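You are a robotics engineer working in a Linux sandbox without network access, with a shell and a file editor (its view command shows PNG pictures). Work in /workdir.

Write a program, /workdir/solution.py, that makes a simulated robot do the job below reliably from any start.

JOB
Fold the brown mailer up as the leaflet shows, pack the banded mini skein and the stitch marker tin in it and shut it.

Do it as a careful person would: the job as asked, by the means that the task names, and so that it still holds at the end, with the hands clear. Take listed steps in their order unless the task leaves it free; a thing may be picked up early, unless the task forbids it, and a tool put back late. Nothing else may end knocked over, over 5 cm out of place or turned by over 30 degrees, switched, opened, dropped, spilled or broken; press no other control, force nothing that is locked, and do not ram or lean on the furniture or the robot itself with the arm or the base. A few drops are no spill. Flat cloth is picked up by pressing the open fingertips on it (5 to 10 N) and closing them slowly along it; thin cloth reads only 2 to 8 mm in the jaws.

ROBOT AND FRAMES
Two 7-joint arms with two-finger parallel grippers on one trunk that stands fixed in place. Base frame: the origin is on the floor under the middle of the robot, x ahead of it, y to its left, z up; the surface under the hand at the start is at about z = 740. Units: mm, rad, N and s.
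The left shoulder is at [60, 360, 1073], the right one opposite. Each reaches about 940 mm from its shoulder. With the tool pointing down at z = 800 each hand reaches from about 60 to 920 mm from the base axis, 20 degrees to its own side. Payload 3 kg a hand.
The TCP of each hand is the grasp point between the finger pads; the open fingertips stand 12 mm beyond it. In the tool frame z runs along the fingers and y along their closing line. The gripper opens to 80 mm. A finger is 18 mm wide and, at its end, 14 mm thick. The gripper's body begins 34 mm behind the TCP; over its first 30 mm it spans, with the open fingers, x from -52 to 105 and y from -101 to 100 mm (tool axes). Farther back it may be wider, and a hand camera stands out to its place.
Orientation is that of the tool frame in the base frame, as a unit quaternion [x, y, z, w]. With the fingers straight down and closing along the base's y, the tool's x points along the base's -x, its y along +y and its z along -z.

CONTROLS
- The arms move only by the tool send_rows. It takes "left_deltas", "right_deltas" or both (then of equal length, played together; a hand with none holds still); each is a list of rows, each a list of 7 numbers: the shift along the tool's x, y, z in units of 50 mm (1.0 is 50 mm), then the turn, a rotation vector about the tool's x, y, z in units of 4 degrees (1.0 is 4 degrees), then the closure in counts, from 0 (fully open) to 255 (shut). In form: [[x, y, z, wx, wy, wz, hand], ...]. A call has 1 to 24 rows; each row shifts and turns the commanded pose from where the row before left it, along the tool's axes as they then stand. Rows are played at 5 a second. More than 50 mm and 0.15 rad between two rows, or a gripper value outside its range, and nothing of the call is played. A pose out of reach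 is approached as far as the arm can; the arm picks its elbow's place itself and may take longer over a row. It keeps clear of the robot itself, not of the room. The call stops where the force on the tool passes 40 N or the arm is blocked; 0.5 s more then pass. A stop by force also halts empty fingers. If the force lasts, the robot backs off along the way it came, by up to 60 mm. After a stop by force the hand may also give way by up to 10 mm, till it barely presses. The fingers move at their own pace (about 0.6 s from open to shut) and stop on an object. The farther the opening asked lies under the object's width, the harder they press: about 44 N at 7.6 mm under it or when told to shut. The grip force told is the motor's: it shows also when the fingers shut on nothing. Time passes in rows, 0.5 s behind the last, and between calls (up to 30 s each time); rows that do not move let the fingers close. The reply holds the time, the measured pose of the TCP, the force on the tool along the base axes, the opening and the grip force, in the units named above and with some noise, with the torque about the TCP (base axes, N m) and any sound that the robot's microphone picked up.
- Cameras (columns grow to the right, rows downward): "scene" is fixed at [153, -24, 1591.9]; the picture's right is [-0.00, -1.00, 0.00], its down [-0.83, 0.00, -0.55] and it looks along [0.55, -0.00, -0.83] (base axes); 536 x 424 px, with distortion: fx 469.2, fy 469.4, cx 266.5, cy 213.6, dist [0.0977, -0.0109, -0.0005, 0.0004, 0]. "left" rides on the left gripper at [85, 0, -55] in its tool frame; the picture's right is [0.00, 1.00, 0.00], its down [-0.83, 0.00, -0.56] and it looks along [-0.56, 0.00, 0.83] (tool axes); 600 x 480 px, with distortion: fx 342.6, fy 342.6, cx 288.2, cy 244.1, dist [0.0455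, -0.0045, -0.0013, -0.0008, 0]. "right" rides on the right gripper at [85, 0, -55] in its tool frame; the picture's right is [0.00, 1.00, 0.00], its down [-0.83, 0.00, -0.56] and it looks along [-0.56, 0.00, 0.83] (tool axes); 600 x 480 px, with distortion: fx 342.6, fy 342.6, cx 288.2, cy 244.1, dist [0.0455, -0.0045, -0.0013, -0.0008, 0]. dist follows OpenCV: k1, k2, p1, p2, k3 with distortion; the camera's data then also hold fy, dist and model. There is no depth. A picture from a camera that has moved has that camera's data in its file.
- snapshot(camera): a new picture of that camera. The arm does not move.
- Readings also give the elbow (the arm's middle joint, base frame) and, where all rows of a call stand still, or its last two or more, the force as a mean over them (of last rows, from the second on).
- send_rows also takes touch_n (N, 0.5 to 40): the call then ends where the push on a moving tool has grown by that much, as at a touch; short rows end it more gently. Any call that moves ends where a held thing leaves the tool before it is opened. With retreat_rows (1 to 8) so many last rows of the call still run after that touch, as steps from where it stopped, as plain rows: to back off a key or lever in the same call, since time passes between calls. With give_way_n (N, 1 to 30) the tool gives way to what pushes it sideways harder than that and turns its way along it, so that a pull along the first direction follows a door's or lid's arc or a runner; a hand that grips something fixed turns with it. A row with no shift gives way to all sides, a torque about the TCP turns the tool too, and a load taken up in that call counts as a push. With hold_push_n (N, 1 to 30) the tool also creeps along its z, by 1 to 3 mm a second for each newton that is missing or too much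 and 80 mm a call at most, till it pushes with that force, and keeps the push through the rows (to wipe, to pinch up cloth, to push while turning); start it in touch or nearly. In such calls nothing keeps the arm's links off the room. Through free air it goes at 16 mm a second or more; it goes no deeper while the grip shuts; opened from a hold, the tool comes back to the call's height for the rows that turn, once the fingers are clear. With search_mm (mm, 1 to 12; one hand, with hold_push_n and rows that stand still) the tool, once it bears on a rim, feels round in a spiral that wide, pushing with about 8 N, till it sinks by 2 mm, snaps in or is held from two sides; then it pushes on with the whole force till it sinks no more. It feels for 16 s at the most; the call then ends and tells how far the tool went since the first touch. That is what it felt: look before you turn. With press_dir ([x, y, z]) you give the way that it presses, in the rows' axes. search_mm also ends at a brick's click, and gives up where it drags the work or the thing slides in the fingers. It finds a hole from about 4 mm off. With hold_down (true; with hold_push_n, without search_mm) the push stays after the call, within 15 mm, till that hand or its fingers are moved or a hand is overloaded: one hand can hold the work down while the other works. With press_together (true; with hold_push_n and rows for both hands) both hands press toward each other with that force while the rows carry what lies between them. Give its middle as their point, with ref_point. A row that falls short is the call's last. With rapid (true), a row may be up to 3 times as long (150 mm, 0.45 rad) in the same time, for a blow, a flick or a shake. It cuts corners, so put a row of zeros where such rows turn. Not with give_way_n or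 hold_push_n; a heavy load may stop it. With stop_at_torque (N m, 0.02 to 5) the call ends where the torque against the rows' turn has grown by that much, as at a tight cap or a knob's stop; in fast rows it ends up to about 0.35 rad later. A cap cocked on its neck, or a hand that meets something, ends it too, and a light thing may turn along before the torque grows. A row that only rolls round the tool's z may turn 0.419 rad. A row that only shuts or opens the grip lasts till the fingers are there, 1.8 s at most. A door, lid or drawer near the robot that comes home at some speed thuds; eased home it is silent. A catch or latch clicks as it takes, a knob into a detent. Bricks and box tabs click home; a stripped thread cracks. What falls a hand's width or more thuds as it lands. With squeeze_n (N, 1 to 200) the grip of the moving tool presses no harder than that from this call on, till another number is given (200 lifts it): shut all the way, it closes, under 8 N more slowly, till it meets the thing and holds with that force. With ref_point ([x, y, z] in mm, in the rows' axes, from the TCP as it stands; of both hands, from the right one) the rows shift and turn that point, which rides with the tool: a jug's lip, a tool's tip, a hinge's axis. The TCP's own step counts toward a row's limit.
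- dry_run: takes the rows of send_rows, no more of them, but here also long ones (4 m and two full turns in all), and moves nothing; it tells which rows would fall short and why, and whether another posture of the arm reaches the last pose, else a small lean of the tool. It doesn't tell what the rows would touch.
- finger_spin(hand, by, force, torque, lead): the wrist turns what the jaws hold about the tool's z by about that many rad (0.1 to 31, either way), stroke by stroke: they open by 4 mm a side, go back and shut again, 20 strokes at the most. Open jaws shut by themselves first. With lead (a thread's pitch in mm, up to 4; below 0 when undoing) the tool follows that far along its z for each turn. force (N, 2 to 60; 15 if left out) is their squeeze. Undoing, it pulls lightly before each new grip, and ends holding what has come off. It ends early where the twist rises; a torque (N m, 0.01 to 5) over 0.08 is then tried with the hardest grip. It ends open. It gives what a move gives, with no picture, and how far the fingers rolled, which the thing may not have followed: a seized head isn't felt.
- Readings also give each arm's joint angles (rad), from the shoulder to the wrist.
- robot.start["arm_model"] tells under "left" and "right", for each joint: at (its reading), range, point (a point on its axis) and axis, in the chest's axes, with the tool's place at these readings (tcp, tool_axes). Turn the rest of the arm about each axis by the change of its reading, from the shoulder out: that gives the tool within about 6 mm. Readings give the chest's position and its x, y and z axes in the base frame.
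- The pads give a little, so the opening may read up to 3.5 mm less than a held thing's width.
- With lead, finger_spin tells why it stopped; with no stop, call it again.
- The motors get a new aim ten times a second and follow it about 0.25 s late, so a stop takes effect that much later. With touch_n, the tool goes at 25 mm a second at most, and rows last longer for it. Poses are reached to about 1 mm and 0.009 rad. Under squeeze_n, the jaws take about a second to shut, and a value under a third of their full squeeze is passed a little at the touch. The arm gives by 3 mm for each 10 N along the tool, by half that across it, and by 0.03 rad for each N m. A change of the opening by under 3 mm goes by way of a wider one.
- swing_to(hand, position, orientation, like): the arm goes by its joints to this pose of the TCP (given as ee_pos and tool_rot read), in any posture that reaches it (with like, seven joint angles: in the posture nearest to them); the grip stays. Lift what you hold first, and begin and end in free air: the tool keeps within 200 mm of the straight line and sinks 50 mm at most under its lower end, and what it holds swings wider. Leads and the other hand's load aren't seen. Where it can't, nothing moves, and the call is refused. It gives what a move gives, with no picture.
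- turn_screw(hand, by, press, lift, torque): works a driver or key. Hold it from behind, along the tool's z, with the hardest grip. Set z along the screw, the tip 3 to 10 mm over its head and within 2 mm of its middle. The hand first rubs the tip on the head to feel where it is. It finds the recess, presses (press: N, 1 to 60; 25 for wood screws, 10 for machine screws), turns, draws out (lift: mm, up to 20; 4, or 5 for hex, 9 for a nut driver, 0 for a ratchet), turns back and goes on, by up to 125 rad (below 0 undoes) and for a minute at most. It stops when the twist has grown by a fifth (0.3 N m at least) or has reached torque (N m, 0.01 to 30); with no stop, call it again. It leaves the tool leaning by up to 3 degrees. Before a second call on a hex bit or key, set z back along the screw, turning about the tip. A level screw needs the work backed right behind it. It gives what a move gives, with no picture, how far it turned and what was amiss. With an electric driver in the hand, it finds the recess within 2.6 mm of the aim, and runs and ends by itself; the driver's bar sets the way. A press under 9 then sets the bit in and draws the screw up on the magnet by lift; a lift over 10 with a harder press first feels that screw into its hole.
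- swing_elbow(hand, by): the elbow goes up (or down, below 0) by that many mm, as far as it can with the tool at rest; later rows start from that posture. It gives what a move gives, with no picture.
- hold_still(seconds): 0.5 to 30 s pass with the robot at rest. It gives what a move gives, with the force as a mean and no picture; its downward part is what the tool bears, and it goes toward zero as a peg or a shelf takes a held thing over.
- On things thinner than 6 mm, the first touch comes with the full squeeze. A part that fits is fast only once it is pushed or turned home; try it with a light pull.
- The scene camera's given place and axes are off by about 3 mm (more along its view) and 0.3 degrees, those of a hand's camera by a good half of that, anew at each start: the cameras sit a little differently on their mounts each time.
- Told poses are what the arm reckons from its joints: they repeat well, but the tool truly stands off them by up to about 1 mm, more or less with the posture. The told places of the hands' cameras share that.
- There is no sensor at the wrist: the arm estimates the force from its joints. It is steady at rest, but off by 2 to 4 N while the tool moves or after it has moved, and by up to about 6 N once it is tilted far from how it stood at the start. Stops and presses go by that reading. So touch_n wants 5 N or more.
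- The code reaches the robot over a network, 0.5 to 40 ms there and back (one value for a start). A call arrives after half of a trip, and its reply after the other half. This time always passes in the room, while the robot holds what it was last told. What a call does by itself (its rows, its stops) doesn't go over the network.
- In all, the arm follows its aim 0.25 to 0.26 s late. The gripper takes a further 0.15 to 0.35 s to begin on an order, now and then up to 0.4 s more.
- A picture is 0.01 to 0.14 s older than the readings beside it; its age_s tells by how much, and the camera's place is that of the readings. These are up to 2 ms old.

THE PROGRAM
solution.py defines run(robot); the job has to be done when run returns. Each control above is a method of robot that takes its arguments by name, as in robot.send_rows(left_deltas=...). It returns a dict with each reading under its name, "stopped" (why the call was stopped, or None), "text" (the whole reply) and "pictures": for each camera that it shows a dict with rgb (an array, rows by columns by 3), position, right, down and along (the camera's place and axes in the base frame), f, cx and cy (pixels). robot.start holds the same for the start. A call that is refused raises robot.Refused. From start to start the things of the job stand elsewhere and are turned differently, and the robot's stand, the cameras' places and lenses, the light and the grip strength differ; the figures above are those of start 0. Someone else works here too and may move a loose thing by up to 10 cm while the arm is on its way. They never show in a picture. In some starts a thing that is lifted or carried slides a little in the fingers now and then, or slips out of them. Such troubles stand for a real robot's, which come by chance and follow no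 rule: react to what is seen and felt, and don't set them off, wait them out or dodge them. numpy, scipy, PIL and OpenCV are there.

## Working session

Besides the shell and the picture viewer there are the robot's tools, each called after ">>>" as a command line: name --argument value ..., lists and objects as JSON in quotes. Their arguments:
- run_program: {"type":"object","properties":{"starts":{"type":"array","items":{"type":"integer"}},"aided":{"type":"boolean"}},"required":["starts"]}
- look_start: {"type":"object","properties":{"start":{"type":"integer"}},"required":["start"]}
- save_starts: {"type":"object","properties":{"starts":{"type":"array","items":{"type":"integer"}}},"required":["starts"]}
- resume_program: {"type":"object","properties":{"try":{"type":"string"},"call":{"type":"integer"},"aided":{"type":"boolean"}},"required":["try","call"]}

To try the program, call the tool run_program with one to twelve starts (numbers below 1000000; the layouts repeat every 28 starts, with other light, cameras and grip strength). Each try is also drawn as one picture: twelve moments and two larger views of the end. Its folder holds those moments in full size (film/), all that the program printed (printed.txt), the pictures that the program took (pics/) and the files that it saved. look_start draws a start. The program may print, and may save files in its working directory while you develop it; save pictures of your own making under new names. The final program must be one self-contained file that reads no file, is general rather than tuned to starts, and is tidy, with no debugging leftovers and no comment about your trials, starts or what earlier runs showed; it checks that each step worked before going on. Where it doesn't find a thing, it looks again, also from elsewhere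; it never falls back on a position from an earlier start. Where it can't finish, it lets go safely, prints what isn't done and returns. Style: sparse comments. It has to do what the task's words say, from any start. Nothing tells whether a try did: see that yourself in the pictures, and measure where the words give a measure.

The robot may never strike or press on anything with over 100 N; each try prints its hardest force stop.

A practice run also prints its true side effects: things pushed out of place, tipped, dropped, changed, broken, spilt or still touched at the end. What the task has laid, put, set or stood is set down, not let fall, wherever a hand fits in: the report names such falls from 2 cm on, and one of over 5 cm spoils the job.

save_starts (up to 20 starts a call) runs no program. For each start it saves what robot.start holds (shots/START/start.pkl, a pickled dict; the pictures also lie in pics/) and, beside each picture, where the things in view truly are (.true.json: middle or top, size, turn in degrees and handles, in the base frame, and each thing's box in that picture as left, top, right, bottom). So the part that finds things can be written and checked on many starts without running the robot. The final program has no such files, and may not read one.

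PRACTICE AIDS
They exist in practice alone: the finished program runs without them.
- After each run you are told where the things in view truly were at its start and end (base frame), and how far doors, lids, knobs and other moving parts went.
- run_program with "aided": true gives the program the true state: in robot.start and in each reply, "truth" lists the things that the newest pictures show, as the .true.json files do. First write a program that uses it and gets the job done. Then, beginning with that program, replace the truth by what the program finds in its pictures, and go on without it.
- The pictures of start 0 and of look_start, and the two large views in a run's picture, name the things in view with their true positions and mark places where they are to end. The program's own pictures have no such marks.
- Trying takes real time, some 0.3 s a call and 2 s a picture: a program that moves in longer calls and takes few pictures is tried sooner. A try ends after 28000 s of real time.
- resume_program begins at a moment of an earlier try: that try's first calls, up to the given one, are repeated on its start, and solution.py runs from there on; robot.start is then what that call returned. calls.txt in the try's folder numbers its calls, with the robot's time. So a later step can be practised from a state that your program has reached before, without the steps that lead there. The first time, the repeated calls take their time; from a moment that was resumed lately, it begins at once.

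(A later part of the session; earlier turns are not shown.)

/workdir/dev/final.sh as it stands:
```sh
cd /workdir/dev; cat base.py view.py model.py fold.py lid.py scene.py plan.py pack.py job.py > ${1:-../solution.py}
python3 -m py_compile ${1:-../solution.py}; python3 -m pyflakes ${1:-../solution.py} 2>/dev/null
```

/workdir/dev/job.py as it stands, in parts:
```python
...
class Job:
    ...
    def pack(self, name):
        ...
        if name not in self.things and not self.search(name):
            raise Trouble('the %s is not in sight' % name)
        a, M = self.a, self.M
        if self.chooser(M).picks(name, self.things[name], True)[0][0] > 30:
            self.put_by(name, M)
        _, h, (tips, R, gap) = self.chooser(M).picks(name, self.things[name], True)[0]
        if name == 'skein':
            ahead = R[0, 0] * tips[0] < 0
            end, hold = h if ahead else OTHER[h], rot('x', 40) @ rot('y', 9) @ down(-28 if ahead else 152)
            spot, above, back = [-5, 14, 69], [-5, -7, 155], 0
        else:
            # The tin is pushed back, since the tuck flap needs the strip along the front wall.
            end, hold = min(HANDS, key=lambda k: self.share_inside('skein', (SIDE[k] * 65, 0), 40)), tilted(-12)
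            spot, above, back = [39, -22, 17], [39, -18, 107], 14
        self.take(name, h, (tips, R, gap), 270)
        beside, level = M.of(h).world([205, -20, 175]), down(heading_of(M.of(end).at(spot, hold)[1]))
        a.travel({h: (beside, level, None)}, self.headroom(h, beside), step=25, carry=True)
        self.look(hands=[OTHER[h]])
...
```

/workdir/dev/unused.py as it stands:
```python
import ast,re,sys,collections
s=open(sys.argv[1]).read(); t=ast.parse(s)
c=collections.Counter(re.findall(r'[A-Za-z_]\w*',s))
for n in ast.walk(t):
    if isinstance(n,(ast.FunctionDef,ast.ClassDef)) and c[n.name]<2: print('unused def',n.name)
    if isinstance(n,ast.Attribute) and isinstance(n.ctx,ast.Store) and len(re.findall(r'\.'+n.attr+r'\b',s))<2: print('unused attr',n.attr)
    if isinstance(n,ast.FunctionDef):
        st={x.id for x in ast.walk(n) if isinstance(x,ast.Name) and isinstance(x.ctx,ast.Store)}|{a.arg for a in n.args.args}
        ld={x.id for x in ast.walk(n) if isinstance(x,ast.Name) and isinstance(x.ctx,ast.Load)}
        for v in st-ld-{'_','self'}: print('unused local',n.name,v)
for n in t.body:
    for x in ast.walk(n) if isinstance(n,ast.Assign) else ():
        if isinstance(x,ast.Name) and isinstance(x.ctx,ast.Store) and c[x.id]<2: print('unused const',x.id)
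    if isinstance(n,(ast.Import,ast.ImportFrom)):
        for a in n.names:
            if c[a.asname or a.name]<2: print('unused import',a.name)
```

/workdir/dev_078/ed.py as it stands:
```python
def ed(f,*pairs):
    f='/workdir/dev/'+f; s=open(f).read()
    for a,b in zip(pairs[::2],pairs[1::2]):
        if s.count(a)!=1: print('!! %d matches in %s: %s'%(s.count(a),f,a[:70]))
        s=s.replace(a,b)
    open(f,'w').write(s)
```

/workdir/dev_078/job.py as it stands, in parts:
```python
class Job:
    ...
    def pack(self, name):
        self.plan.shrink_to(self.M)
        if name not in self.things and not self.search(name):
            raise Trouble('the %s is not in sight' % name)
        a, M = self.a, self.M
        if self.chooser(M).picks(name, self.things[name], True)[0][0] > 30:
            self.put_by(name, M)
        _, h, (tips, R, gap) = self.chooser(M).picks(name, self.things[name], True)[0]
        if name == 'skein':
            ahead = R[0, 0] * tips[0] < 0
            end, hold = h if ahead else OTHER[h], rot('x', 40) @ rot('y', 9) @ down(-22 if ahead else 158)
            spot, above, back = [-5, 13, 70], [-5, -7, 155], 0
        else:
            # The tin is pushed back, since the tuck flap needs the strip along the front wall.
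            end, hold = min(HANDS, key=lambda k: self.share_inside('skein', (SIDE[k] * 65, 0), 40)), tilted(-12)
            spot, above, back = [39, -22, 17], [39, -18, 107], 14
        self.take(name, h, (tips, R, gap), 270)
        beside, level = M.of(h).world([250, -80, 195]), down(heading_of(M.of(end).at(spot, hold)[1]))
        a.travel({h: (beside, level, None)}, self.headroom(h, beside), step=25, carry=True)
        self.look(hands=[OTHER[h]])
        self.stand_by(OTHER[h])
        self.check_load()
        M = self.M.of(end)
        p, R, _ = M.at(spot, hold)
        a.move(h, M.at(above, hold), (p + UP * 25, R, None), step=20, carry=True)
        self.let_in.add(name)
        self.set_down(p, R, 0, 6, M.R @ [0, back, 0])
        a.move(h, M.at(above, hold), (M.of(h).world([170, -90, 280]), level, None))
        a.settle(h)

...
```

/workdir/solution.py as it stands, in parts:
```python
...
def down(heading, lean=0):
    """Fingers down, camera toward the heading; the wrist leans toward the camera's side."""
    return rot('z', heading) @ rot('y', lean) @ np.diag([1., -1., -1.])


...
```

```bash
cd /workdir/dev; python3 - <<'P'
from ed import ed
ed('job.py', "down(-28 if ahead else 152)", "down(-22 if ahead else 158)", "[-5, 14, 69], [-5, -7, 155]", "[-5, 13, 70], [-5, -7, 155]")
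P
cd ..; sh dev/final.sh; python3 dev/unused.py solution.py; wc -l solution.py; grep -n "#" solution.py | cut -c1-170; grep -n -E "open\(|pickle|truth|print\(" solution.py; cat dev/fold.py
```

```text
unused def __getattr__
unused def __getitem__
1624 solution.py
69:# Moving the arms
299:# Pictures
391:# The mailer
569:# Folding
767:        # The free hand props the back wall up for the first side, and keeps the box from tipping for the second.
812:# Shutting
931:# Finding things on the table
956:        # Its lid may glare in any one picture, so each picture counts.
1061:# Choosing where to work
1169:# Choosing how to take the skein and the tin
1265:# The job
1509:            # The tin is pushed back, since the tuck flap needs the strip along the front wall.
1522:            # The near arm's wrist has to swing outward on the way, or it ends at its stop.
883:    def reopen(self, M, lid, tuck):
1544:            Closer(self.a).reopen(self.M, self.lid, self.mailer['tuck'])
1575:            print('Hitch:', trouble)
1621:        print('The mailer is folded, packed and shut.')
1624:        print('Not done: %s and all that follows it (%s).' % (job.task, trouble))


# Folding

FRONT, BACK, TUCK = -54., 54., 225.5
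LIFTED = 10
PIVOT = A([0, 41, 0.])
BLOCK_SIDE, CAMERA_SIDE = (-9, 0, TIP), (9, 0, TIP)


def tilted(deg):
    return rot('y', deg) @ down(270)


class Folder:
    def __init__(self, arms):
        self.a = arms

    def press(self, h, M, xy, R, force=18):
        a = self.a
        z = 3 + 9 * abs(R[2, 0])
        a.move(h, M.at([*xy, z + 12], R, 80), M.at([*xy, z + 4], R))
        if not a.move(h, M.at([*xy, z - 5], R), step=.8, touch_n=6):
            raise Trouble('no touch')
        p, R = a.aim[h]
        a.move(h, *[(p, R, None)] * 4, hold_push_n=force, hold_down=True, press_dir=list(map(float, -R[2])))
        a.sync(h)

    def let_go(self, h, by=(0, 0, 25)):
        self.a.shift(h, A(by, float))
        self.a.sync(h)

    def buckle(self, M, ends, raised, top=50, bite=2.2):
        """Lifts two opposite flaps off the table by their edges; ends maps a hand to (hinge, outward, length, R, face)."""
        a, floor = self.a, dict.fromkeys(HANDS, 6)

        def at(h, dr, angle=0, z=None):
            hinge, out, length, R, face = ends[h]
            r, z = length + dr, floor[h] if z is None else z
            return M.at([*(A(hinge) + A(out) * r * cos(angle)), r * sin(angle) + z], R, 0, face)
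        flat = [h for h in HANDS if raised[h] < LIFTED]
        a.play({h: [at(h, 9, 0, 60), at(h, 9, 0, 12), at(h, 9, 0, 4)] for h in HANDS})
        for h in flat:
            floor[h] = a.feel_table(h) + .4
        for h in flat:
            stop = {k: -ends[k][2] * (1 - cos(1.15 * raised[k])) - bite for k in HANDS}
            a.play({k: [at(k, d) for d in (9, 9, 6, 4, *np.linspace(2.5, stop[k], 9))] for k in HANDS})
            arc = top * A([.03, .08, .15, .23, .31, .4, .5, .6, .7, .8, .9, 1, 1, 1])
            a.move(h, *[at(h, -bite, t) for t in arc], at(h, 6, top), at(h, 12, 25), at(h, 9, 0, 6))
            floor[h], raised = 6, {**raised, h: 20}
        a.play({h: [at(h, 9), at(h, 12, 0, 45)] for h in HANDS})

    def start_walls(self, M, front, tuck):
        ends = {'left': ((-26, FRONT), (0, -1), 67.5, down(270), BLOCK_SIDE),
                'right': ((-26, TUCK), (0, 1), 58.5, down(270), CAMERA_SIDE)}
        self.a.play({'left': [M.at([-150, -140, 120], down(230), 0)], 'right': [M.at([80, 250, 120], down(300), 0)]})
        self.buckle(M, ends, {'left': front, 'right': tuck})

    def pinch(self, h, squeeze=200):
        if not 1.2 < self.a.jaws(h, 0, squeeze_n=squeeze) < 5:
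            raise Trouble('the card is not between the fingers')

    def scoop(self, h, at, angles, gap):
        """Stands a lifted flap up with its edge on the middle of one pad, brings the other finger to it and grips it."""
        self.a.move(h, *[at(t, gap) for t in angles], step=8)
        self.a.move(h, *[at(angles[-1], g) for g in range(gap - 6, 13, -6)])
        self.pinch(h, 15)

    def on_wall(self, h, M, angle, r=None):
        """The pose in which the left hand bears on the front wall, or the right on the back wall, at that angle."""
        out, r = SIDE[h], r or np.interp(angle, [30, 60, 160], [56, 60, 50])
        R = down(90 * out, np.interp(angle, [12, 45, 140, 160], [27, 42, 42, 23]))
        y, z = 54 + r * cos(angle) + 1.5 * sin(angle), r * sin(angle) + 1.5 - 1.5 * cos(angle)
        return M.at([-26, out * y, z], R, 0, BLOCK_SIDE)

    def fold_front(self, M):
        a = self.a
        R = down(90, 28)
        a.play({'right': [M.at([0, 200, 110], down(0), 80), M.at([22, 16, 60], R)],
                'left': [M.at([-26, -145, 40], down(270, 20)), self.on_wall('left', M, 7, 76)]})
        self.press('right', M, (22, 16), R, 14)
        a.move('left', self.on_wall('left', M, 9, 64), self.on_wall('left', M, 12, 56), step=4)
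        a.move('left', *[self.on_wall('left', M, t) for t in (*range(15, 45, 3), *range(45, 136, 9))])
        a.move('left', *[self.on_wall('left', M, t) for t in range(138, 157, 2)])
        self.let_go('right')

    def prop_front(self, M):
        self.a.move('left', M.at([-26, -145, 60], down(270, 20), 0),
                    *[self.on_wall('left', M, t) for t in range(45, 96, 10)])

    def pull_back(self, M, flap):
        a, x, G = self.a, -10, down(0)

        def edge(t, gap):
            return flap.at([x, TUCK + 61 * cos(t) - gap / 2, 60 * sin(t) - np.interp(t, [55, 82], [10.5, 15])], G, gap)
        a.move('right', M.at([x, 150, 60], down(90, 10), 70), flap.at([x, 255, 70], G), flap.at([x, 255, 10], G))
        self.scoop('right', edge, (21, 27, 33, 40, 50, 60, 72, 82), 70)
        path = []
        for back in range(0, 91, 5):
            lid = back + min(15, 8 + back)
            path.append(M.at([x, BACK + 67 * cos(back) + 104.5 * cos(lid), 45 + 67 * sin(back) + 104.5 * sin(lid)], G))
        a.move('right', *path[:8])
        a.move('right', *path[8:])
        a.wait(2)
        a.move('right', *path[:10:-1])
        a.jaws('right', 50)
        a.shift('right', UP * 40)

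    def fold_back(self, M, front):
        a, x = self.a, -26

        def both(*pairs):
            a.play({h: [self.on_wall(h, M, t[i]) for t in pairs] for i, h in enumerate(HANDS)})
        a.move('right', M.at([x, 230, 250], down(45), 0), M.at([x, 295, 190], down(90)), M.at([x, 292, 80], down(90)),
               M.at([x, 267, 30], down(90)), M.at([x, 195, 25], down(90, 15)), M.at([x, 150, 25], down(90, 30)))
        a.move('right', *[self.on_wall('right', M, t) for t in (40, 50, 60, 70, 80, 90)], step=15)
        both((front, 95), (min(front, 135), 115), (125, 125), (118, 134))
        both(*[(118, t) for t in range(135, 144)])
        a.wait(6)
        both((115, 135), (112, 125), (105, 110), (95, 95), (80, 80), (65, 60), (55, 45))
        a.play({'left': [M.at([x, -115, 60], down(270, 30)), M.at([-80, -130, 110], down(240, 10))],
                'right': [M.at([x, 170, 35], down(90, 35)), M.at([200, 180, 70], down(60))]})

    def start_sides(self, M, raised):
        a = self.a
        a.play({h: [M.of(h).at([250, -20, 100], down(0), 0)] for h in HANDS})
        ends = {h: ((s * 167.1, 0), (s, 0), 64.5, down(90 - 90 * s), BLOCK_SIDE) for h, s in SIDE.items()}
        self.buckle(M, ends, raised)

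    def hold_front(self, h, M, goal, x=30):
        """Grips the front wall and draws the mailer by it to the goal."""
        a, M = self.a, M.of(h)
        R = down(0, 22)
        a.move(h, *[M.at(p, R, 36) for p in ([x + 30, -110, 110], [x + 20, -62, 90], [x, -60, 44], [x, -54, 38])])
        self.pinch(h)
        a.move(h, goal.of(h).at([x, -54, 38], R), step=12)

    def drop_front(self, h, M):
        a, M = self.a, M.of(h)
        a.jaws(h, 30)
        a.move(h, M.at([50, -58, 100], down(0, 22)), M.at([200, -90, 120], down(0)))

    def fold_ears(self, h, M):
        a, M = self.a, M.of(h)
        R = down(180, -55)
        way = [M.at([240, -80, 130], down(0), 56), M.at([240, -80, 130], down(270)),
               M.at([220, -20, 100], down(180, -20)), M.at([160, 20, 45], R)]
        a.move(h, *way, M.at([155, 46, 22], R))
        a.move(h, *[M.at([x, y, 18], R) for x, y in ((124, 46), (124, 14), (120, -6), (114, -20))], step=12)
        a.move(h, M.at([124, 0, 18], R), M.at([155, 0, 22], R), M.at([158, -100, 22], R, 0))
        a.move(h, *[M.at([x, -y, 18], R) for x, y in ((124, 100), (124, 55), (120, 35), (114, 22))], step=12)
        a.move(h, M.at([150, -20, 22], R))
        a.move(h, M.at([150, 0, 22], R, 80))
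        a.move(h, M.at([118, 0, 18], R), step=12)
        a.jaws(h, 30)
        a.move(h, M.at([72, 0, 18], R), step=8)
        a.jaws(h, 58)
        a.wait(5)
        a.jaws(h, 30)
        a.move(h, M.at([140, 0, 22], R), step=20)
        a.move(h, *way[::-1])

    def raise_side(self, h, M, flap):
        a, M, flap = self.a, M.of(h), flap.of(h)
        G, outer = tilted(15), (0, -25, TIP)

        def edge(t, gap):
            z = 63 * sin(t) - np.interp(t, [45, 72], [10.5, 13])
            return flap.at([167 + 63 * cos(t), -6, z], G, gap, (0, -gap / 2, TIP))
        a.move(h, M.at([250, -20, 90], down(0), 50), M.at([245, -6, 70], G, 50, outer), flap.at([245, -6, 7], G, 50, outer))
        self.scoop(h, edge, (17, 24, 32, 40, 50, 60, 72), 50)
        path = []
        for wall in range(0, 91, 6):
            inner = np.interp(wall, [0, 90], [75, 88])
            top = (wall + inner) / 2
            path.append(M.at([93.3 + 67 * cos(wall) + 6.8 * cos(top) + 46 * cos(inner), -6,
                              2 + 67 * sin(wall) + 6.8 * sin(top) + 46 * sin(inner)], tilted(90 - inner)))
        a.move(h, *path[:8])
        a.move(h, *path[8:])
        a.wait(2)
        a.move(h, *path[:9:-1])
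        a.jaws(h, 50, squeeze_n=200)
        a.shift(h, UP * 35)

    def roll_side(self, h, M, first, lid, sprung):
        """Rolls the raised side over the ears and locks it; the other hand begins on the front wall."""
        a, M = self.a, M.of(h)

        def inner(x, z):
            return M.at([x, -6, z], tilted(20), 50, (0, 25, TIP))

        def outer(z, tilt, gap):
            return M.at([96, -6, z], tilted(tilt), gap, (0, -gap / 2, TIP))
        a.move(h, inner(215, 145), inner(215, 95), inner(185, 95))
        a.move(h, inner(140, 100), inner(108, 91), step=12)
        if sprung:
            a.move(h, inner(100, 64), outer(47, 20, 50), outer(42, 18, 41), outer(37, 17, 33), step=5)
        else:
            a.move(h, inner(92, 86), inner(76, 78), step=4)
            a.move(h, outer(56, 20, 50), step=8)
        # The free hand props the back wall up for the first side, and keeps the box from tipping for the second.
        o, N, R = OTHER[h], M.of(OTHER[h]), down(0, 55) if first else down(-40, 35)
        a.jaws(o, 30)
        a.leave(o, N.at([70, -58, 100], down(0, 22)), N.at([175, -30, 125], R, 80) if first else N.at([83, -35, 110], R))
        if first:
            a.move(o, N.at([175, 110, 125], R), N.at([120, 110, 118], R))
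            a.move(o, N.at([120, 17 + 49.5 * np.tan(np.radians(2.5 - lid)), 118], R), step=4)
        else:
            a.move(o, N.at([83, -35, 79], R, 0), step=8)
        stages = [(36, 10, 31)] if sprung else [(46, 10, 45), (41, 5, 39), (36, 0, 33)]
        a.move(h, *[outer(*stage) for stage in stages], step=3)
        a.clicks = 0
        a.move(h, outer(31, 0, 27), step=3)
        a.move(h, M.at([90, -6, 29], tilted(0), 0), step=3, squeeze_n=200)
        self.lock(h, M, first)
        a.jaws(h, 30, squeeze_n=200)
        a.leave(h, M.at([90, -6, 110], tilted(0)))
        a.move(h, M.at([200, -60, 120], down(315)))
        way = [[125, 50, 120], [190, 50, 125]] if first else [[110, -50, 115]]
        a.move(o, *[N.at(p, R) for p in way], N.at([250, -20, 100], down(0)))

    def lock(self, h, M, propped):
        """Closes the double wall, rocking it where the squeeze is not enough, and presses its tabs into their slots."""
        a = self.a
        for squeeze, wide, ease in ((3, 11, 4), (2, 0, 4), (4, 11, 0), (1, 0, -8), (3, 0, 0)):
            if a.jaws(h, 0, squeeze_n=200) > 35:
                raise Trouble('the inner wall is wedged across the fingers')
            for limit in (wide, 11, 11):
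                if a.width(h) > limit:
                    z = M.local(a.point(h))[2] + 18
                    a.move(h, *[M.at([90, -6, z], tilted(t), 0, (0, 0, TIP - 18)) for t in (-10, -10, 3, 3, 0)], turn=3)
            a.jaws(h, 0, squeeze_n=squeeze)
            with suppress(Trouble):
                a.move(h, *[(*a.aim[h], None)] * 22, hold_push_n=30)
                home = a.clicks
                a.shift(h, UP * 10, step=3, touch_n=40)
                a.sync(h)
                if home:
                    return
            if propped:
                a.shift(OTHER[h], M.R @ [0, ease, 0])
        if not a.clicks:
            raise Trouble('the tabs did not click')
```

```bash
cd /workdir; cp solution.py /workdir/dev/final_v1.py
```

```text
(no output)
```

>>> run_program --starts '[882421,480455,52056,282639,270656,361352,576281,789362,512107,580988]'

```text
start 882421: the program ran to its end; ended at 773 s after 390 calls; force stops 0; side effects: banded mini skein was let fall 3 cm into its place; picture: runs/091_start882421/film.png
truly, at the start (base frame, mm): brown mailer middle [622.0, 98.0, 741.0], turned -135.0 degrees; banded mini skein middle [867.0, 324.0, 752.0], turned 120.0 degrees; brown mailer inside top [625.0, 95.0, 743.0], turned -135.0 degrees; stitch marker tin middle [538.0, -152.0, 749.0], turned 73.0 degrees; brown mailer right lid wing middle [667.0, -100.0, 741.0], turned to 0.0 degrees (shut 90.0, open 0.0); brown mailer right back ear middle [601.0, -43.0, 741.0], turned to 0.0 degrees (shut 90.0, open 0.0); brown mailer lid middle [744.0, -26.0, 741.0], turned to -0.0 degrees (shut 90.0, open 0.0); brown mailer tuck flap middle [801.0, -84.0, 741.0], turned to -0.0 degrees (shut 90.0, open 0.0); brown mailer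 left front ear middle [643.0, 239.0, 741.0], turned to -0.0 degrees (shut 90.0, open 0.0); brown mailer right inner wall middle [479.0, -42.0, 741.0], turned to 0.0 degrees (shut 90.0, open 0.0); brown mailer right wall top middle [505.0, -17.0, 741.0], turned to 0.0 degrees (shut 90.0, open 0.0); brown mailer front wall middle [561.0, 160.0, 741.0], turned to 0.0 degrees (shut 90.0, open 0.0); brown mailer right outer wall middle [532.0, 9.0, 741.0], turned to -0.0 degrees (shut 90.0, open 0.0); brown mailer back wall middle [684.0, 36.0, 741.0], turned to -0.0 degrees (shut 90.0, open 0.0); mailer leaflet middle [937.0, -197.0, 873.0], turned -134.0 degrees; brown mailer left outer wall middle [713.0, 187.0, 741.0], turned to -0.0 degrees (shut 90.0, open 0.0)
truly, at the end (base frame, mm): brown mailer right wall top middle [483.0, -144.0, 809.0], turned to 89.4 degrees (shut 90.0, open 0.0); brown mailer left wall top middle [525.0, 31.0, 809.0], turned to 89.2 degrees (shut 90.0, open 0.0); brown mailer right front ear middle [454.0, -137.0, 774.0], turned to 89.5 degrees (shut 90.0, open 0.0); brown mailer right lid wing middle [487.0, -136.0, 782.0], turned to 92.2 degrees (shut 90.0, open 0.0); brown mailer right outer wall middle [483.0, -148.0, 775.0], turned to 89.6 degrees (shut 90.0, open 0.0); brown mailer left front ear middle [496.0, 38.0, 774.0], turned to 89.5 degrees (shut 90.0, open 0.0); brown mailer right inner wall middle [484.0, -141.0, 776.0], turned to 90.0 degrees (shut 90.0, open 0.0); brown mailer left lid wing middle [525.0, 21.0, 782.0], turned to 93.1 degrees (shut 90.0, open 0.0); brown mailer left outer wall middle [526.0, 34.0, 775.0], turned to 89.6 degrees (shut 90.0, open 0.0); brown mailer left inner wall middle [524.0, 27.0,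 776.0], turned to 90.1 degrees (shut 90.0, open 0.0); brown mailer lid middle [505.0, -57.0, 807.0], turned to 91.0 degrees (shut 90.0, open 0.0); brown mailer tuck flap middle [455.0, -45.0, 776.0], turned to 88.6 degrees (shut 90.0, open 0.0); brown mailer front wall middle [451.0, -44.0, 775.0], turned to 89.2 degrees (shut 90.0, open 0.0); brown mailer back wall middle [557.0, -69.0, 775.0], turned to 90.6 degrees (shut 90.0, open 0.0)
truly, parts that move: brown mailer right lid wing turns from 90 (shut) to 0 (open) degrees: 0 at the start, -0.5 to 158.2 on the way, 92.2 at the end; brown mailer right back ear turns from 90 (shut) to 0 (open) degrees: 0 at the start, 0 to 140.2 on the way, 89.5 at the end; brown mailer lid turns from 90 (shut) to 0 (open) degrees: -0 at the start, -13.9 to 91 on the way, 91 at the end; brown mailer tuck flap turns from 90 (shut) to 0 (open) degrees: -0 at the start, -10.1 to 115.2 on the way, 88.6 at the end; brown mailer left front ear turns from 90 (shut) to 0 (open) degrees: -0 at the start, -33.9 to 157.9 on the way, 89.5 at the end; brown mailer right inner wall turns from 90 (shut) to 0 (open) degrees: 0 at the start, 0 to 104.5 on the way, 90 at the end; brown mailer right wall top turns from 90 (shut) to 0 (open) degrees: 0 at the start, -4 to 93.8 on the way, 89.4 at the end; brown mailer front wall turns from 90 (shut) to 0 (open) degrees: 0 at the start, -0.1 to 149.8 on the way, 89.2 at the end
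Hitch: the fingers met something beside the skein
The mailer is folded, packed and shut.

start 480455: the program ran to its end; ended at 788 s after 393 calls; force stops 0; side effects: banded mini skein was let fall 3 cm into its place; picture: runs/091_start480455/film.png
truly, at the start (base frame, mm): brown mailer middle [547.0, -39.0, 741.0], turned -96.0 degrees; banded mini skein middle [528.0, 254.0, 752.0], turned 178.0 degrees; brown mailer inside top [551.0, -39.0, 743.0], turned -96.0 degrees; stitch marker tin middle [652.0, -283.0, 749.0], turned 158.0 degrees; brown mailer right inner wall middle [526.0, -238.0, 741.0], turned to 0.0 degrees (shut 90.0, open 0.0); brown mailer right wall top middle [530.0, -202.0, 741.0], turned to 0.0 degrees (shut 90.0, open 0.0); brown mailer right outer wall middle [534.0, -165.0, 741.0], turned to -0.0 degrees (shut 90.0, open 0.0); brown mailer right front ear middle [449.0, -143.0, 741.0], turned to -0.0 degrees (shut 90.0, open 0.0); brown mailer right back ear middle [621.0, -161.0, 741.0], turned to 0.0 degrees (shut 90.0, open 0.0); brown mailer left inner wall middle [567.0, 160.0, 741.0], turned to 0.0 degrees (shut 90.0, open 0.0); brown mailer left wall top middle [564.0, 124.0, 741.0], turned to 0.0 degrees (shut 90.0, open 0.0); brown mailer front wall middle [460.0, -30.0, 741.0], turned to 0.0 degrees (shut 90.0, open 0.0); brown mailer left outer wall middle [560.0, 88.0, 741.0], turned to -0.0 degrees (shut 90.0, open 0.0); pink toddler t-shirt middle [530.0, 473.0, 762.0], its own corners (two of the hem, then the upper outer ends) [[586.0, 518.0, 756.0], [583.0, 487.0, 741.0], [527.0, 501.0, 741.0], [584.0, 369.0, 741.0]], the middle of its top edge [495.0, 457.0, 744.0], 23% lying open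; brown mailer left back ear middle [644.0, 66.0, 741.0], turned to 0.0 degrees (shut 90.0, open 0.0); brown mailer right lid wing middle [708.0, -163.0, 741.0], turned to 0.0 degrees (shut 90.0, open 0.0)
truly, at the end (base frame, mm): brown mailer middle [494.0, -154.0, 741.0], turned -101.0 degrees; brown mailer right wall top middle [477.0, -242.0, 809.0], turned to 89.0 degrees (shut 90.0, open 0.0); brown mailer left wall top middle [512.0, -65.0, 809.0], turned to 89.2 degrees (shut 90.0, open 0.0); brown mailer right lid wing middle [481.0, -234.0, 782.0], turned to 91.9 degrees (shut 90.0, open 0.0); brown mailer right outer wall middle [476.0, -246.0, 775.0], turned to 89.6 degrees (shut 90.0, open 0.0); brown mailer right inner wall middle [478.0, -239.0, 776.0], turned to 90.4 degrees (shut 90.0, open 0.0); brown mailer left lid wing middle [512.0, -75.0, 782.0], turned to 92.3 degrees (shut 90.0, open 0.0); brown mailer left outer wall middle [513.0, -62.0, 775.0], turned to 89.6 degrees (shut 90.0, open 0.0); brown mailer left inner wall middle [511.0, -69.0, 776.0], turned to 90.2 degrees (shut 90.0, open 0.0); brown mailer lid middle [496.0, -154.0, 807.0], turned to 91.8 degrees (shut 90.0, open 0.0); brown mailer front wall middle [441.0, -143.0, 775.0], turned to 90.0 degrees (shut 90.0, open 0.0); brown mailer tuck flap middle [445.0, -144.0, 775.0], turned to 87.8 degrees (shut 90.0, open 0.0); brown mailer back wall middle [547.0, -164.0, 775.0], turned to 90.2 degrees (shut 90.0, open 0.0)
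truly, parts that move: brown mailer right inner wall turns from 90 (shut) to 0 (open) degrees: 0 at the start, 0 to 132.8 on the way, 90.4 at the end; brown mailer right wall top turns from 90 (shut) to 0 (open) degrees: 0 at the start, -3.9 to 90.5 on the way, 89 at the end; brown mailer right outer wall turns from 90 (shut) to 0 (open) degrees: -0 at the start, -0 to 90.5 on the way, 89.6 at the end; brown mailer right front ear turns from 90 (shut) to 0 (open) degrees: -0 at the start, -41.1 to 159.6 on the way, 89.5 at the end; brown mailer right back ear turns from 90 (shut) to 0 (open) degrees: 0 at the start, -1.3 to 138.7 on the way, 89.5 at the end; brown mailer left inner wall turns from 90 (shut) to 0 (open) degrees: 0 at the start, 0 to 114.5 on the way, 90.2 at the end; brown mailer left wall top turns from 90 (shut) to 0 (open) degrees: 0 at the start, -2.8 to 97.8 on the way, 89.2 at the end; brown mailer front wall turns from 90 (shut) to 0 (open) degrees: 0 at the start, -0.1 to 151.5 on the way, 90 at the end
Hitch: stopped in row 6 (right hand): the held thing left the tool; the commanded pose is now the measured one
The mailer is folded, packed and shut.

start 52056: the program ran to its end; ended at 581 s after 308 calls; force stops 0; side effects: banded mini skein was let fall 2 cm into its place; picture: runs/091_start52056/film.png
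truly, at the start (base frame, mm): brown mailer middle [440.0, 86.0, 741.0], turned -94.0 degrees; banded mini skein middle [376.0, 385.0, 752.0], turned -9.0 degrees; brown mailer inside top [444.0, 86.0, 743.0], turned -94.0 degrees; stitch marker tin middle [503.0, -252.0, 749.0], turned 150.0 degrees; brown mailer left inner wall middle [454.0, 286.0, 741.0], turned to 0.0 degrees (shut 90.0, open 0.0); brown mailer left wall top middle [451.0, 250.0, 741.0], turned to 0.0 degrees (shut 90.0, open 0.0); brown mailer left outer wall middle [449.0, 213.0, 741.0], turned to -0.0 degrees (shut 90.0, open 0.0); brown mailer left back ear middle [534.0, 194.0, 741.0], turned to 0.0 degrees (shut 90.0, open 0.0); brown mailer left front ear middle [362.0, 206.0, 741.0], turned to -0.0 degrees (shut 90.0, open 0.0); brown mailer right back ear middle [518.0, -33.0, 741.0], turned to 0.0 degrees (shut 90.0, open 0.0); brown mailer right lid wing middle [606.0, -32.0, 741.0], turned to 0.0 degrees (shut 90.0, open 0.0); brown mailer left lid wing middle [620.0, 181.0, 741.0], turned to 0.0 degrees (shut 90.0, open 0.0); brown mailer right wall top middle [429.0, -77.0, 741.0], turned to 0.0 degrees (shut 90.0, open 0.0); brown mailer right inner wall middle [427.0, -113.0, 741.0], turned to 0.0 degrees (shut 90.0, open 0.0); brown mailer right outer wall middle [431.0, -40.0, 741.0], turned to -0.0 degrees (shut 90.0, open 0.0); brown mailer back wall middle [528.0, 80.0, 741.0], turned to -0.0 degrees (shut 90.0, open 0.0)
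truly, at the end (base frame, mm): brown mailer middle [500.0, -80.0, 741.0], turned 10.0 degrees; banded mini skein middle [494.0, 107.0, 758.0]; brown mailer inside top [500.0, -76.0, 743.0], turned 10.0 degrees; stitch marker tin middle [646.0, -228.0, 749.0], turned 150.0 degrees; brown mailer tuck flap middle [489.0, -19.0, 942.0], turned to 16.5 degrees (shut 90.0, open 0.0); brown mailer right lid wing middle [594.0, 0.0, 861.0], turned to 1.3 degrees (shut 90.0, open 0.0); brown mailer lid middle [489.0, -19.0, 861.0], turned to -2.6 degrees (shut 90.0, open 0.0); brown mailer right wall top middle [589.0, -64.0, 809.0], turned to 90.2 degrees (shut 90.0, open 0.0); brown mailer right outer wall middle [592.0, -64.0, 775.0], turned to 89.6 degrees (shut 90.0, open 0.0); brown mailer right inner wall middle [585.0, -65.0, 776.0], turned to 89.2 degrees (shut 90.0, open 0.0); brown mailer right front ear middle [594.0, -94.0, 774.0], turned to 89.5 degrees (shut 90.0, open 0.0); brown mailer left lid wing middle [384.0, -38.0, 860.0], turned to 1.0 degrees (shut 90.0, open 0.0); brown mailer front wall middle [510.0, -134.0, 775.0], turned to 89.8 degrees (shut 90.0, open 0.0); brown mailer back wall middle [490.0, -26.0, 775.0], turned to 87.0 degrees (shut 90.0, open 0.0); brown mailer left wall top middle [412.0, -97.0, 809.0], turned to 90.2 degrees (shut 90.0, open 0.0); brown mailer left inner wall middle [415.0, -96.0, 776.0], turned to 89.2 degrees (shut 90.0, open 0.0)
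truly, parts that move: brown mailer left inner wall turns from 90 (shut) to 0 (open) degrees: 0 at the start, 0 to 108.5 on the way, 89.2 at the end; brown mailer left wall top turns from 90 (shut) to 0 (open) degrees: 0 at the start, -4.1 to 92.1 on the way, 90.2 at the end; brown mailer left outer wall turns from 90 (shut) to 0 (open) degrees: -0 at the start, -0 to 90.9 on the way, 89.6 at the end; brown mailer left back ear turns from 90 (shut) to 0 (open) degrees: 0 at the start, -1 to 141.1 on the way, 89.5 at the end; brown mailer left front ear turns from 90 (shut) to 0 (open) degrees: -0 at the start, -43.2 to 158.1 on the way, 89.5 at the end; brown mailer right back ear turns from 90 (shut) to 0 (open) degrees: 0 at the start, -1 to 140.6 on the way, 89.5 at the end; brown mailer right lid wing turns from 90 (shut) to 0 (open) degrees: 0 at the start, 0 to 2.8 on the way, 1.3 at the end; brown mailer left lid wing turns from 90 (shut) to 0 (open) degrees: 0 at the start, 0 to 1.3 on the way, 1 at the end
Not done: packing the skein and all that follows it (the mailer cannot be made out in the pictures).

start 282639: the program ran to its end; ended at 866 s after 423 calls; force stops 0; side effects: none; picture: runs/091_start282639/film.png
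truly, at the start (base frame, mm): brown mailer middle [659.0, -144.0, 741.0], turned 122.0 degrees; banded mini skein middle [882.0, 65.0, 752.0], turned -137.0 degrees; brown mailer inside top [656.0, -146.0, 743.0], turned 122.0 degrees; stitch marker tin middle [368.0, -337.0, 749.0], turned 52.0 degrees; brown mailer right inner wall middle [552.0, 25.0, 741.0], turned to 0.0 degrees (shut 90.0, open 0.0); brown mailer right wall top middle [571.0, -6.0, 741.0], turned to 0.0 degrees (shut 90.0, open 0.0); brown mailer right front ear middle [671.0, -2.0, 741.0], turned to -0.0 degrees (shut 90.0, open 0.0); brown mailer right outer wall middle [591.0, -37.0, 741.0], turned to -0.0 degrees (shut 90.0, open 0.0); brown mailer tuck flap middle [443.0, -281.0, 741.0], turned to -0.0 degrees (shut 90.0, open 0.0); brown mailer left lid wing middle [570.0, -327.0, 741.0], turned to 0.0 degrees (shut 90.0, open 0.0); brown mailer lid middle [513.0, -237.0, 741.0], turned to -0.0 degrees (shut 90.0, open 0.0); brown mailer right back ear middle [525.0, -94.0, 741.0], turned to 0.0 degrees (shut 90.0, open 0.0); brown mailer left back ear middle [647.0, -287.0, 741.0], turned to 0.0 degrees (shut 90.0, open 0.0); brown mailer back wall middle [585.0, -191.0, 741.0], turned to -0.0 degrees (shut 90.0, open 0.0); brown mailer right lid wing middle [455.0, -147.0, 741.0], turned to 0.0 degrees (shut 90.0, open 0.0); brown mailer front wall middle [733.0, -98.0, 741.0], turned to 0.0 degrees (shut 90.0, open 0.0)
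truly, at the end (base frame, mm): brown mailer right wall top middle [479.0, -241.0, 809.0], turned to 88.8 degrees (shut 90.0, open 0.0); brown mailer left wall top middle [509.0, -63.0, 809.0], turned to 88.6 degrees (shut 90.0, open 0.0); brown mailer right lid wing middle [483.0, -232.0, 782.0], turned to 92.4 degrees (shut 90.0, open 0.0); brown mailer right outer wall middle [478.0, -244.0, 775.0], turned to 89.6 degrees (shut 90.0, open 0.0); brown mailer right inner wall middle [480.0, -237.0, 776.0], turned to 90.6 degrees (shut 90.0, open 0.0); brown mailer left lid wing middle [510.0, -72.0, 782.0], turned to 92.6 degrees (shut 90.0, open 0.0); brown mailer left outer wall middle [509.0, -59.0, 775.0], turned to 89.6 degrees (shut 90.0, open 0.0); brown mailer left inner wall middle [508.0, -66.0, 776.0], turned to 90.8 degrees (shut 90.0, open 0.0); brown mailer lid middle [496.0, -152.0, 807.0], turned to 91.9 degrees (shut 90.0, open 0.0); brown mailer tuck flap middle [444.0, -143.0, 775.0], turned to 87.6 degrees (shut 90.0, open 0.0); brown mailer front wall middle [440.0, -143.0, 775.0], turned to 89.2 degrees (shut 90.0, open 0.0); brown mailer back wall middle [547.0, -161.0, 775.0], turned to 89.8 degrees (shut 90.0, open 0.0)
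truly, parts that move: brown mailer right inner wall turns from 90 (shut) to 0 (open) degrees: 0 at the start, 0 to 130.7 on the way, 90.6 at the end; brown mailer right wall top turns from 90 (shut) to 0 (open) degrees: 0 at the start, -3.9 to 90.4 on the way, 88.8 at the end; brown mailer right front ear turns from 90 (shut) to 0 (open) degrees: -0 at the start, -36.9 to 158 on the way, 89.5 at the end; brown mailer right outer wall turns from 90 (shut) to 0 (open) degrees: -0 at the start, -0.1 to 90.5 on the way, 89.6 at the end; brown mailer tuck flap turns from 90 (shut) to 0 (open) degrees: -0 at the start, -10.4 to 118.5 on the way, 87.6 at the end; brown mailer left lid wing turns from 90 (shut) to 0 (open) degrees: 0 at the start, 0 to 158.2 on the way, 92.6 at the end; brown mailer lid turns from 90 (shut) to 0 (open) degrees: -0 at the start, -14.5 to 91.9 on the way, 91.9 at the end; brown mailer right back ear turns from 90 (shut) to 0 (open) degrees: 0 at the start, 0 to 137.9 on the way, 89.5 at the end
Hitch: the tin was moved
The mailer is folded, packed and shut.

start 270656: the program ran to its end; ended at 766 s after 377 calls; force stops 0; side effects: none; picture: runs/091_start270656/film.png
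truly, at the start (base frame, mm): brown mailer middle [430.0, 338.0, 741.0], turned -91.0 degrees; banded mini skein middle [571.0, 609.0, 752.0], turned 75.0 degrees; brown mailer inside top [434.0, 338.0, 743.0], turned -91.0 degrees; stitch marker tin middle [538.0, 140.0, 749.0], turned -126.0 degrees; brown mailer left front ear middle [345.0, 454.0, 741.0], turned to -0.0 degrees (shut 90.0, open 0.0); brown mailer left inner wall middle [433.0, 538.0, 741.0], turned to 0.0 degrees (shut 90.0, open 0.0); brown mailer left wall top middle [432.0, 502.0, 741.0], turned to 0.0 degrees (shut 90.0, open 0.0); brown mailer left outer wall middle [432.0, 465.0, 741.0], turned to -0.0 degrees (shut 90.0, open 0.0); brown mailer front wall middle [342.0, 340.0, 741.0], turned to 0.0 degrees (shut 90.0, open 0.0); brown mailer left back ear middle [518.0, 451.0, 741.0], turned to 0.0 degrees (shut 90.0, open 0.0); brown mailer right lid wing middle [601.0, 229.0, 741.0], turned to 0.0 degrees (shut 90.0, open 0.0); brown mailer right inner wall middle [426.0, 138.0, 741.0], turned to 0.0 degrees (shut 90.0, open 0.0); brown mailer right back ear middle [514.0, 223.0, 741.0], turned to 0.0 degrees (shut 90.0, open 0.0); brown mailer back wall middle [517.0, 337.0, 741.0], turned to -0.0 degrees (shut 90.0, open 0.0); brown mailer right wall top middle [427.0, 175.0, 741.0], turned to 0.0 degrees (shut 90.0, open 0.0); brown mailer left lid wing middle [605.0, 442.0, 741.0], turned to 0.0 degrees (shut 90.0, open 0.0)
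truly, at the end (base frame, mm): brown mailer left wall top middle [478.0, 262.0, 809.0], turned to 89.3 degrees (shut 90.0, open 0.0); brown mailer right wall top middle [515.0, 85.0, 809.0], turned to 89.6 degrees (shut 90.0, open 0.0); brown mailer left front ear middle [448.0, 256.0, 774.0], turned to 89.5 degrees (shut 90.0, open 0.0); brown mailer left lid wing middle [483.0, 254.0, 782.0], turned to 92.0 degrees (shut 90.0, open 0.0); brown mailer left outer wall middle [477.0, 265.0, 775.0], turned to 89.6 degrees (shut 90.0, open 0.0); brown mailer right front ear middle [484.0, 79.0, 774.0], turned to 89.5 degrees (shut 90.0, open 0.0); brown mailer left inner wall middle [479.0, 258.0, 776.0], turned to 90.1 degrees (shut 90.0, open 0.0); brown mailer right lid wing middle [516.0, 96.0, 782.0], turned to 93.0 degrees (shut 90.0, open 0.0); brown mailer right outer wall middle [515.0, 82.0, 775.0], turned to 89.6 degrees (shut 90.0, open 0.0); brown mailer right inner wall middle [514.0, 89.0, 776.0], turned to 89.8 degrees (shut 90.0, open 0.0); brown mailer lid middle [499.0, 174.0, 807.0], turned to 92.7 degrees (shut 90.0, open 0.0); brown mailer tuck flap middle [447.0, 164.0, 775.0], turned to 86.7 degrees (shut 90.0, open 0.0); brown mailer front wall middle [442.0, 163.0, 775.0], turned to 88.0 degrees (shut 90.0, open 0.0); brown mailer back wall middle [550.0, 185.0, 775.0], turned to 89.2 degrees (shut 90.0, open 0.0)
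truly, parts that move: brown mailer left front ear turns from 90 (shut) to 0 (open) degrees: -0 at the start, -28.2 to 156.3 on the way, 89.5 at the end; brown mailer left inner wall turns from 90 (shut) to 0 (open) degrees: 0 at the start, 0 to 129 on the way, 90.1 at the end; brown mailer left wall top turns from 90 (shut) to 0 (open) degrees: 0 at the start, -4 to 90.9 on the way, 89.3 at the end; brown mailer left outer wall turns from 90 (shut) to 0 (open) degrees: -0 at the start, -0 to 90.5 on the way, 89.6 at the end; brown mailer front wall turns from 90 (shut) to 0 (open) degrees: 0 at the start, 0 to 148.6 on the way, 88 at the end; brown mailer left back ear turns from 90 (shut) to 0 (open) degrees: 0 at the start, -2.4 to 142.1 on the way, 89.5 at the end; brown mailer right lid wing turns from 90 (shut) to 0 (open) degrees: 0 at the start, 0 to 158.7 on the way, 93 at the end; brown mailer right inner wall turns from 90 (shut) to 0 (open) degrees: 0 at the start, 0 to 107.1 on the way, 89.8 at the end
The mailer is folded, packed and shut.

start 361352: the program ran to its end; ended at 755 s after 364 calls; force stops 0; side effects: none; picture: runs/091_start361352/film.png
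truly, at the start (base frame, mm): brown mailer middle [485.0, 24.0, 741.0], turned -131.0 degrees; banded mini skein middle [382.0, 272.0, 752.0], turned 139.0 degrees; brown mailer inside top [488.0, 21.0, 743.0], turned -131.0 degrees; stitch marker tin middle [431.0, -263.0, 749.0], turned -127.0 degrees; brown mailer right lid wing middle [547.0, -170.0, 741.0], turned to 0.0 degrees (shut 90.0, open 0.0); brown mailer lid middle [616.0, -89.0, 741.0], turned to -0.0 degrees (shut 90.0, open 0.0); brown mailer right back ear middle [476.0, -119.0, 741.0], turned to 0.0 degrees (shut 90.0, open 0.0); brown mailer tuck flap middle [679.0, -143.0, 741.0], turned to -0.0 degrees (shut 90.0, open 0.0); brown mailer left inner wall middle [615.0, 176.0, 741.0], turned to 0.0 degrees (shut 90.0, open 0.0); brown mailer back wall middle [551.0, -33.0, 741.0], turned to -0.0 degrees (shut 90.0, open 0.0); brown mailer left front ear middle [493.0, 166.0, 741.0], turned to -0.0 degrees (shut 90.0, open 0.0); brown mailer left wall top middle [591.0, 148.0, 741.0], turned to 0.0 degrees (shut 90.0, open 0.0); brown mailer left outer wall middle [567.0, 120.0, 741.0], turned to -0.0 degrees (shut 90.0, open 0.0); brown mailer right outer wall middle [402.0, -73.0, 741.0], turned to -0.0 degrees (shut 90.0, open 0.0); brown mailer left lid wing middle [686.0, -8.0, 741.0], turned to 0.0 degrees (shut 90.0, open 0.0); brown mailer right wall top middle [378.0, -101.0, 741.0], turned to 0.0 degrees (shut 90.0, open 0.0)
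truly, at the end (base frame, mm): brown mailer right wall top middle [477.0, -161.0, 809.0], turned to 90.2 degrees (shut 90.0, open 0.0); brown mailer left wall top middle [512.0, 16.0, 809.0], turned to 88.7 degrees (shut 90.0, open 0.0); brown mailer right lid wing middle [482.0, -152.0, 782.0], turned to 92.9 degrees (shut 90.0, open 0.0); brown mailer right outer wall middle [476.0, -164.0, 775.0], turned to 89.6 degrees (shut 90.0, open 0.0); brown mailer right inner wall middle [478.0, -157.0, 776.0], turned to 89.2 degrees (shut 90.0, open 0.0); brown mailer left lid wing middle [513.0, 7.0, 782.0], turned to 92.6 degrees (shut 90.0, open 0.0); brown mailer left outer wall middle [512.0, 20.0, 775.0], turned to 89.6 degrees (shut 90.0, open 0.0); brown mailer left inner wall middle [511.0, 13.0, 776.0], turned to 90.7 degrees (shut 90.0, open 0.0); brown mailer lid middle [496.0, -73.0, 807.0], turned to 92.5 degrees (shut 90.0, open 0.0); brown mailer front wall middle [441.0, -62.0, 775.0], turned to 89.9 degrees (shut 90.0, open 0.0); brown mailer tuck flap middle [445.0, -63.0, 775.0], turned to 87.0 degrees (shut 90.0, open 0.0); brown mailer back wall middle [548.0, -83.0, 775.0], turned to 89.6 degrees (shut 90.0, open 0.0); mailer leaflet middle [857.0, 48.0, 873.0], turned -90.0 degrees
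truly, parts that move: brown mailer right lid wing turns from 90 (shut) to 0 (open) degrees: 0 at the start, -0.8 to 158.2 on the way, 92.9 at the end; brown mailer lid turns from 90 (shut) to 0 (open) degrees: -0 at the start, -19.5 to 92.5 on the way, 92.5 at the end; brown mailer right back ear turns from 90 (shut) to 0 (open) degrees: 0 at the start, -2.9 to 140.9 on the way, 89.5 at the end; brown mailer tuck flap turns from 90 (shut) to 0 (open) degrees: -0 at the start, -10.9 to 116.8 on the way, 87 at the end; brown mailer left inner wall turns from 90 (shut) to 0 (open) degrees: 0 at the start, 0 to 126.4 on the way, 90.7 at the end; brown mailer back wall turns from 90 (shut) to 0 (open) degrees: -0 at the start, -0 to 136.7 on the way, 89.6 at the end; brown mailer left front ear turns from 90 (shut) to 0 (open) degrees: -0 at the start, -37.6 to 155.8 on the way, 89.5 at the end; brown mailer left wall top turns from 90 (shut) to 0 (open) degrees: 0 at the start, -4.1 to 90.2 on the way, 88.7 at the end
The mailer is folded, packed and shut.

start 576281: the program ran to its end; ended at 845 s after 411 calls; force stops 1, the hardest at 40 N; side effects: none; picture: runs/091_start576281/film.png
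truly, at the start (base frame, mm): brown mailer middle [685.0, 53.0, 741.0], turned 100.0 degrees; banded mini skein middle [837.0, 222.0, 752.0], turned 70.0 degrees; brown mailer inside top [681.0, 52.0, 743.0], turned 100.0 degrees; stitch marker tin middle [406.0, -172.0, 749.0], turned 131.0 degrees; brown mailer right inner wall middle [649.0, 249.0, 741.0], turned to 0.0 degrees (shut 90.0, open 0.0); brown mailer right wall top middle [655.0, 214.0, 741.0], turned to 0.0 degrees (shut 90.0, open 0.0); brown mailer right back ear middle [580.0, 149.0, 741.0], turned to 0.0 degrees (shut 90.0, open 0.0); brown mailer right outer wall middle [662.0, 178.0, 741.0], turned to -0.0 degrees (shut 90.0, open 0.0); brown mailer right lid wing middle [495.0, 126.0, 741.0], turned to 0.0 degrees (shut 90.0, open 0.0); brown mailer left lid wing middle [534.0, -84.0, 741.0], turned to 0.0 degrees (shut 90.0, open 0.0); brown mailer right front ear middle [749.0, 180.0, 741.0], turned to -0.0 degrees (shut 90.0, open 0.0); brown mailer left back ear middle [621.0, -75.0, 741.0], turned to 0.0 degrees (shut 90.0, open 0.0); brown mailer left inner wall middle [721.0, -144.0, 741.0], turned to 0.0 degrees (shut 90.0, open 0.0); brown mailer left wall top middle [714.0, -109.0, 741.0], turned to 0.0 degrees (shut 90.0, open 0.0); brown mailer back wall middle [599.0, 37.0, 741.0], turned to -0.0 degrees (shut 90.0, open 0.0); brown mailer left outer wall middle [708.0, -72.0, 741.0], turned to -0.0 degrees (shut 90.0, open 0.0)
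truly, at the end (base frame, mm): brown mailer right wall top middle [497.0, -242.0, 809.0], turned to 81.0 degrees (shut 90.0, open 0.0); brown mailer left wall top middle [519.0, -63.0, 809.0], turned to 88.3 degrees (shut 90.0, open 0.0); brown mailer right lid wing middle [501.0, -232.0, 782.0], turned to 93.6 degrees (shut 90.0, open 0.0); brown mailer right outer wall middle [496.0, -245.0, 775.0], turned to 89.6 degrees (shut 90.0, open 0.0); brown mailer right inner wall middle [497.0, -238.0, 777.0], turned to 98.3 degrees (shut 90.0, open 0.0); brown mailer left lid wing middle [521.0, -73.0, 783.0], turned to 93.5 degrees (shut 90.0, open 0.0); brown mailer left outer wall middle [519.0, -59.0, 775.0], turned to 89.6 degrees (shut 90.0, open 0.0); brown mailer left inner wall middle [518.0, -66.0, 776.0], turned to 91.1 degrees (shut 90.0, open 0.0); brown mailer lid middle [510.0, -152.0, 807.0], turned to 92.3 degrees (shut 90.0, open 0.0); brown mailer tuck flap middle [458.0, -146.0, 776.0], turned to 87.2 degrees (shut 90.0, open 0.0); brown mailer front wall middle [454.0, -146.0, 775.0], turned to 90.0 degrees (shut 90.0, open 0.0); brown mailer back wall middle [562.0, -159.0, 775.0], turned to 89.1 degrees (shut 90.0, open 0.0)
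truly, parts that move: brown mailer right inner wall turns from 90 (shut) to 0 (open) degrees: 0 at the start, 0 to 129.6 on the way, 98.3 at the end; brown mailer right wall top turns from 90 (shut) to 0 (open) degrees: 0 at the start, -4 to 82.7 on the way, 81 at the end; brown mailer right back ear turns from 90 (shut) to 0 (open) degrees: 0 at the start, 0 to 141.2 on the way, 89.5 at the end; brown mailer right outer wall turns from 90 (shut) to 0 (open) degrees: -0 at the start, -0 to 90.5 on the way, 89.6 at the end; brown mailer right lid wing turns from 90 (shut) to 0 (open) degrees: 0 at the start, -1.1 to 158.7 on the way, 93.6 at the end; brown mailer left lid wing turns from 90 (shut) to 0 (open) degrees: 0 at the start, 0 to 159.3 on the way, 93.5 at the end; brown mailer right front ear turns from 90 (shut) to 0 (open) degrees: -0 at the start, -44 to 155.4 on the way, 89.5 at the end; brown mailer left back ear turns from 90 (shut) to 0 (open) degrees: 0 at the start, 0 to 143.5 on the way, 89.5 at the end
The mailer is folded, packed and shut.

start 789362: the program ran to its end; ended at 829 s after 419 calls; force stops 1, the hardest at 40 N; side effects: none; picture: runs/091_start789362/film.png
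truly, at the start (base frame, mm): brown mailer middle [610.0, -8.0, 741.0], turned -137.0 degrees; banded mini skein middle [751.0, 282.0, 752.0], turned -16.0 degrees; brown mailer inside top [613.0, -11.0, 743.0], turned -137.0 degrees; stitch marker tin middle [561.0, -301.0, 749.0], turned -149.0 degrees; brown mailer left front ear middle [635.0, 132.0, 741.0], turned to -0.0 degrees (shut 90.0, open 0.0); brown mailer left wall top middle [730.0, 103.0, 741.0], turned to 0.0 degrees (shut 90.0, open 0.0); brown mailer left inner wall middle [757.0, 128.0, 741.0], turned to 0.0 degrees (shut 90.0, open 0.0); brown mailer left outer wall middle [703.0, 78.0, 741.0], turned to -0.0 degrees (shut 90.0, open 0.0); brown mailer front wall middle [551.0, 55.0, 741.0], turned to 0.0 degrees (shut 90.0, open 0.0); brown mailer left back ear middle [752.0, 6.0, 741.0], turned to 0.0 degrees (shut 90.0, open 0.0); brown mailer right lid wing middle [650.0, -208.0, 741.0], turned to 0.0 degrees (shut 90.0, open 0.0); brown mailer right back ear middle [585.0, -149.0, 741.0], turned to 0.0 degrees (shut 90.0, open 0.0); brown mailer back wall middle [670.0, -73.0, 741.0], turned to -0.0 degrees (shut 90.0, open 0.0); brown mailer right front ear middle [468.0, -23.0, 741.0], turned to -0.0 degrees (shut 90.0, open 0.0); brown mailer right inner wall middle [464.0, -145.0, 741.0], turned to 0.0 degrees (shut 90.0, open 0.0); brown mailer right wall top middle [490.0, -120.0, 741.0], turned to -0.0 degrees (shut 90.0, open 0.0)
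truly, at the end (base frame, mm): brown mailer middle [513.0, -114.0, 741.0], turned -100.0 degrees; brown mailer right wall top middle [498.0, -203.0, 809.0], turned to 89.4 degrees (shut 90.0, open 0.0); brown mailer left wall top middle [528.0, -25.0, 809.0], turned to 88.8 degrees (shut 90.0, open 0.0); brown mailer right lid wing middle [504.0, -194.0, 782.0], turned to 93.1 degrees (shut 90.0, open 0.0); brown mailer right outer wall middle [498.0, -206.0, 775.0], turned to 89.6 degrees (shut 90.0, open 0.0); brown mailer right inner wall middle [499.0, -199.0, 776.0], turned to 89.9 degrees (shut 90.0, open 0.0); brown mailer left lid wing middle [531.0, -33.0, 782.0], turned to 89.1 degrees (shut 90.0, open 0.0); brown mailer left outer wall middle [529.0, -22.0, 775.0], turned to 89.6 degrees (shut 90.0, open 0.0); brown mailer left inner wall middle [528.0, -29.0, 776.0], turned to 90.6 degrees (shut 90.0, open 0.0); brown mailer lid middle [516.0, -114.0, 807.0], turned to 93.3 degrees (shut 90.0, open 0.0); brown mailer front wall middle [460.0, -105.0, 775.0], turned to 89.6 degrees (shut 90.0, open 0.0); brown mailer tuck flap middle [464.0, -105.0, 775.0], turned to 86.1 degrees (shut 90.0, open 0.0); brown mailer back wall middle [567.0, -123.0, 775.0], turned to 88.8 degrees (shut 90.0, open 0.0)
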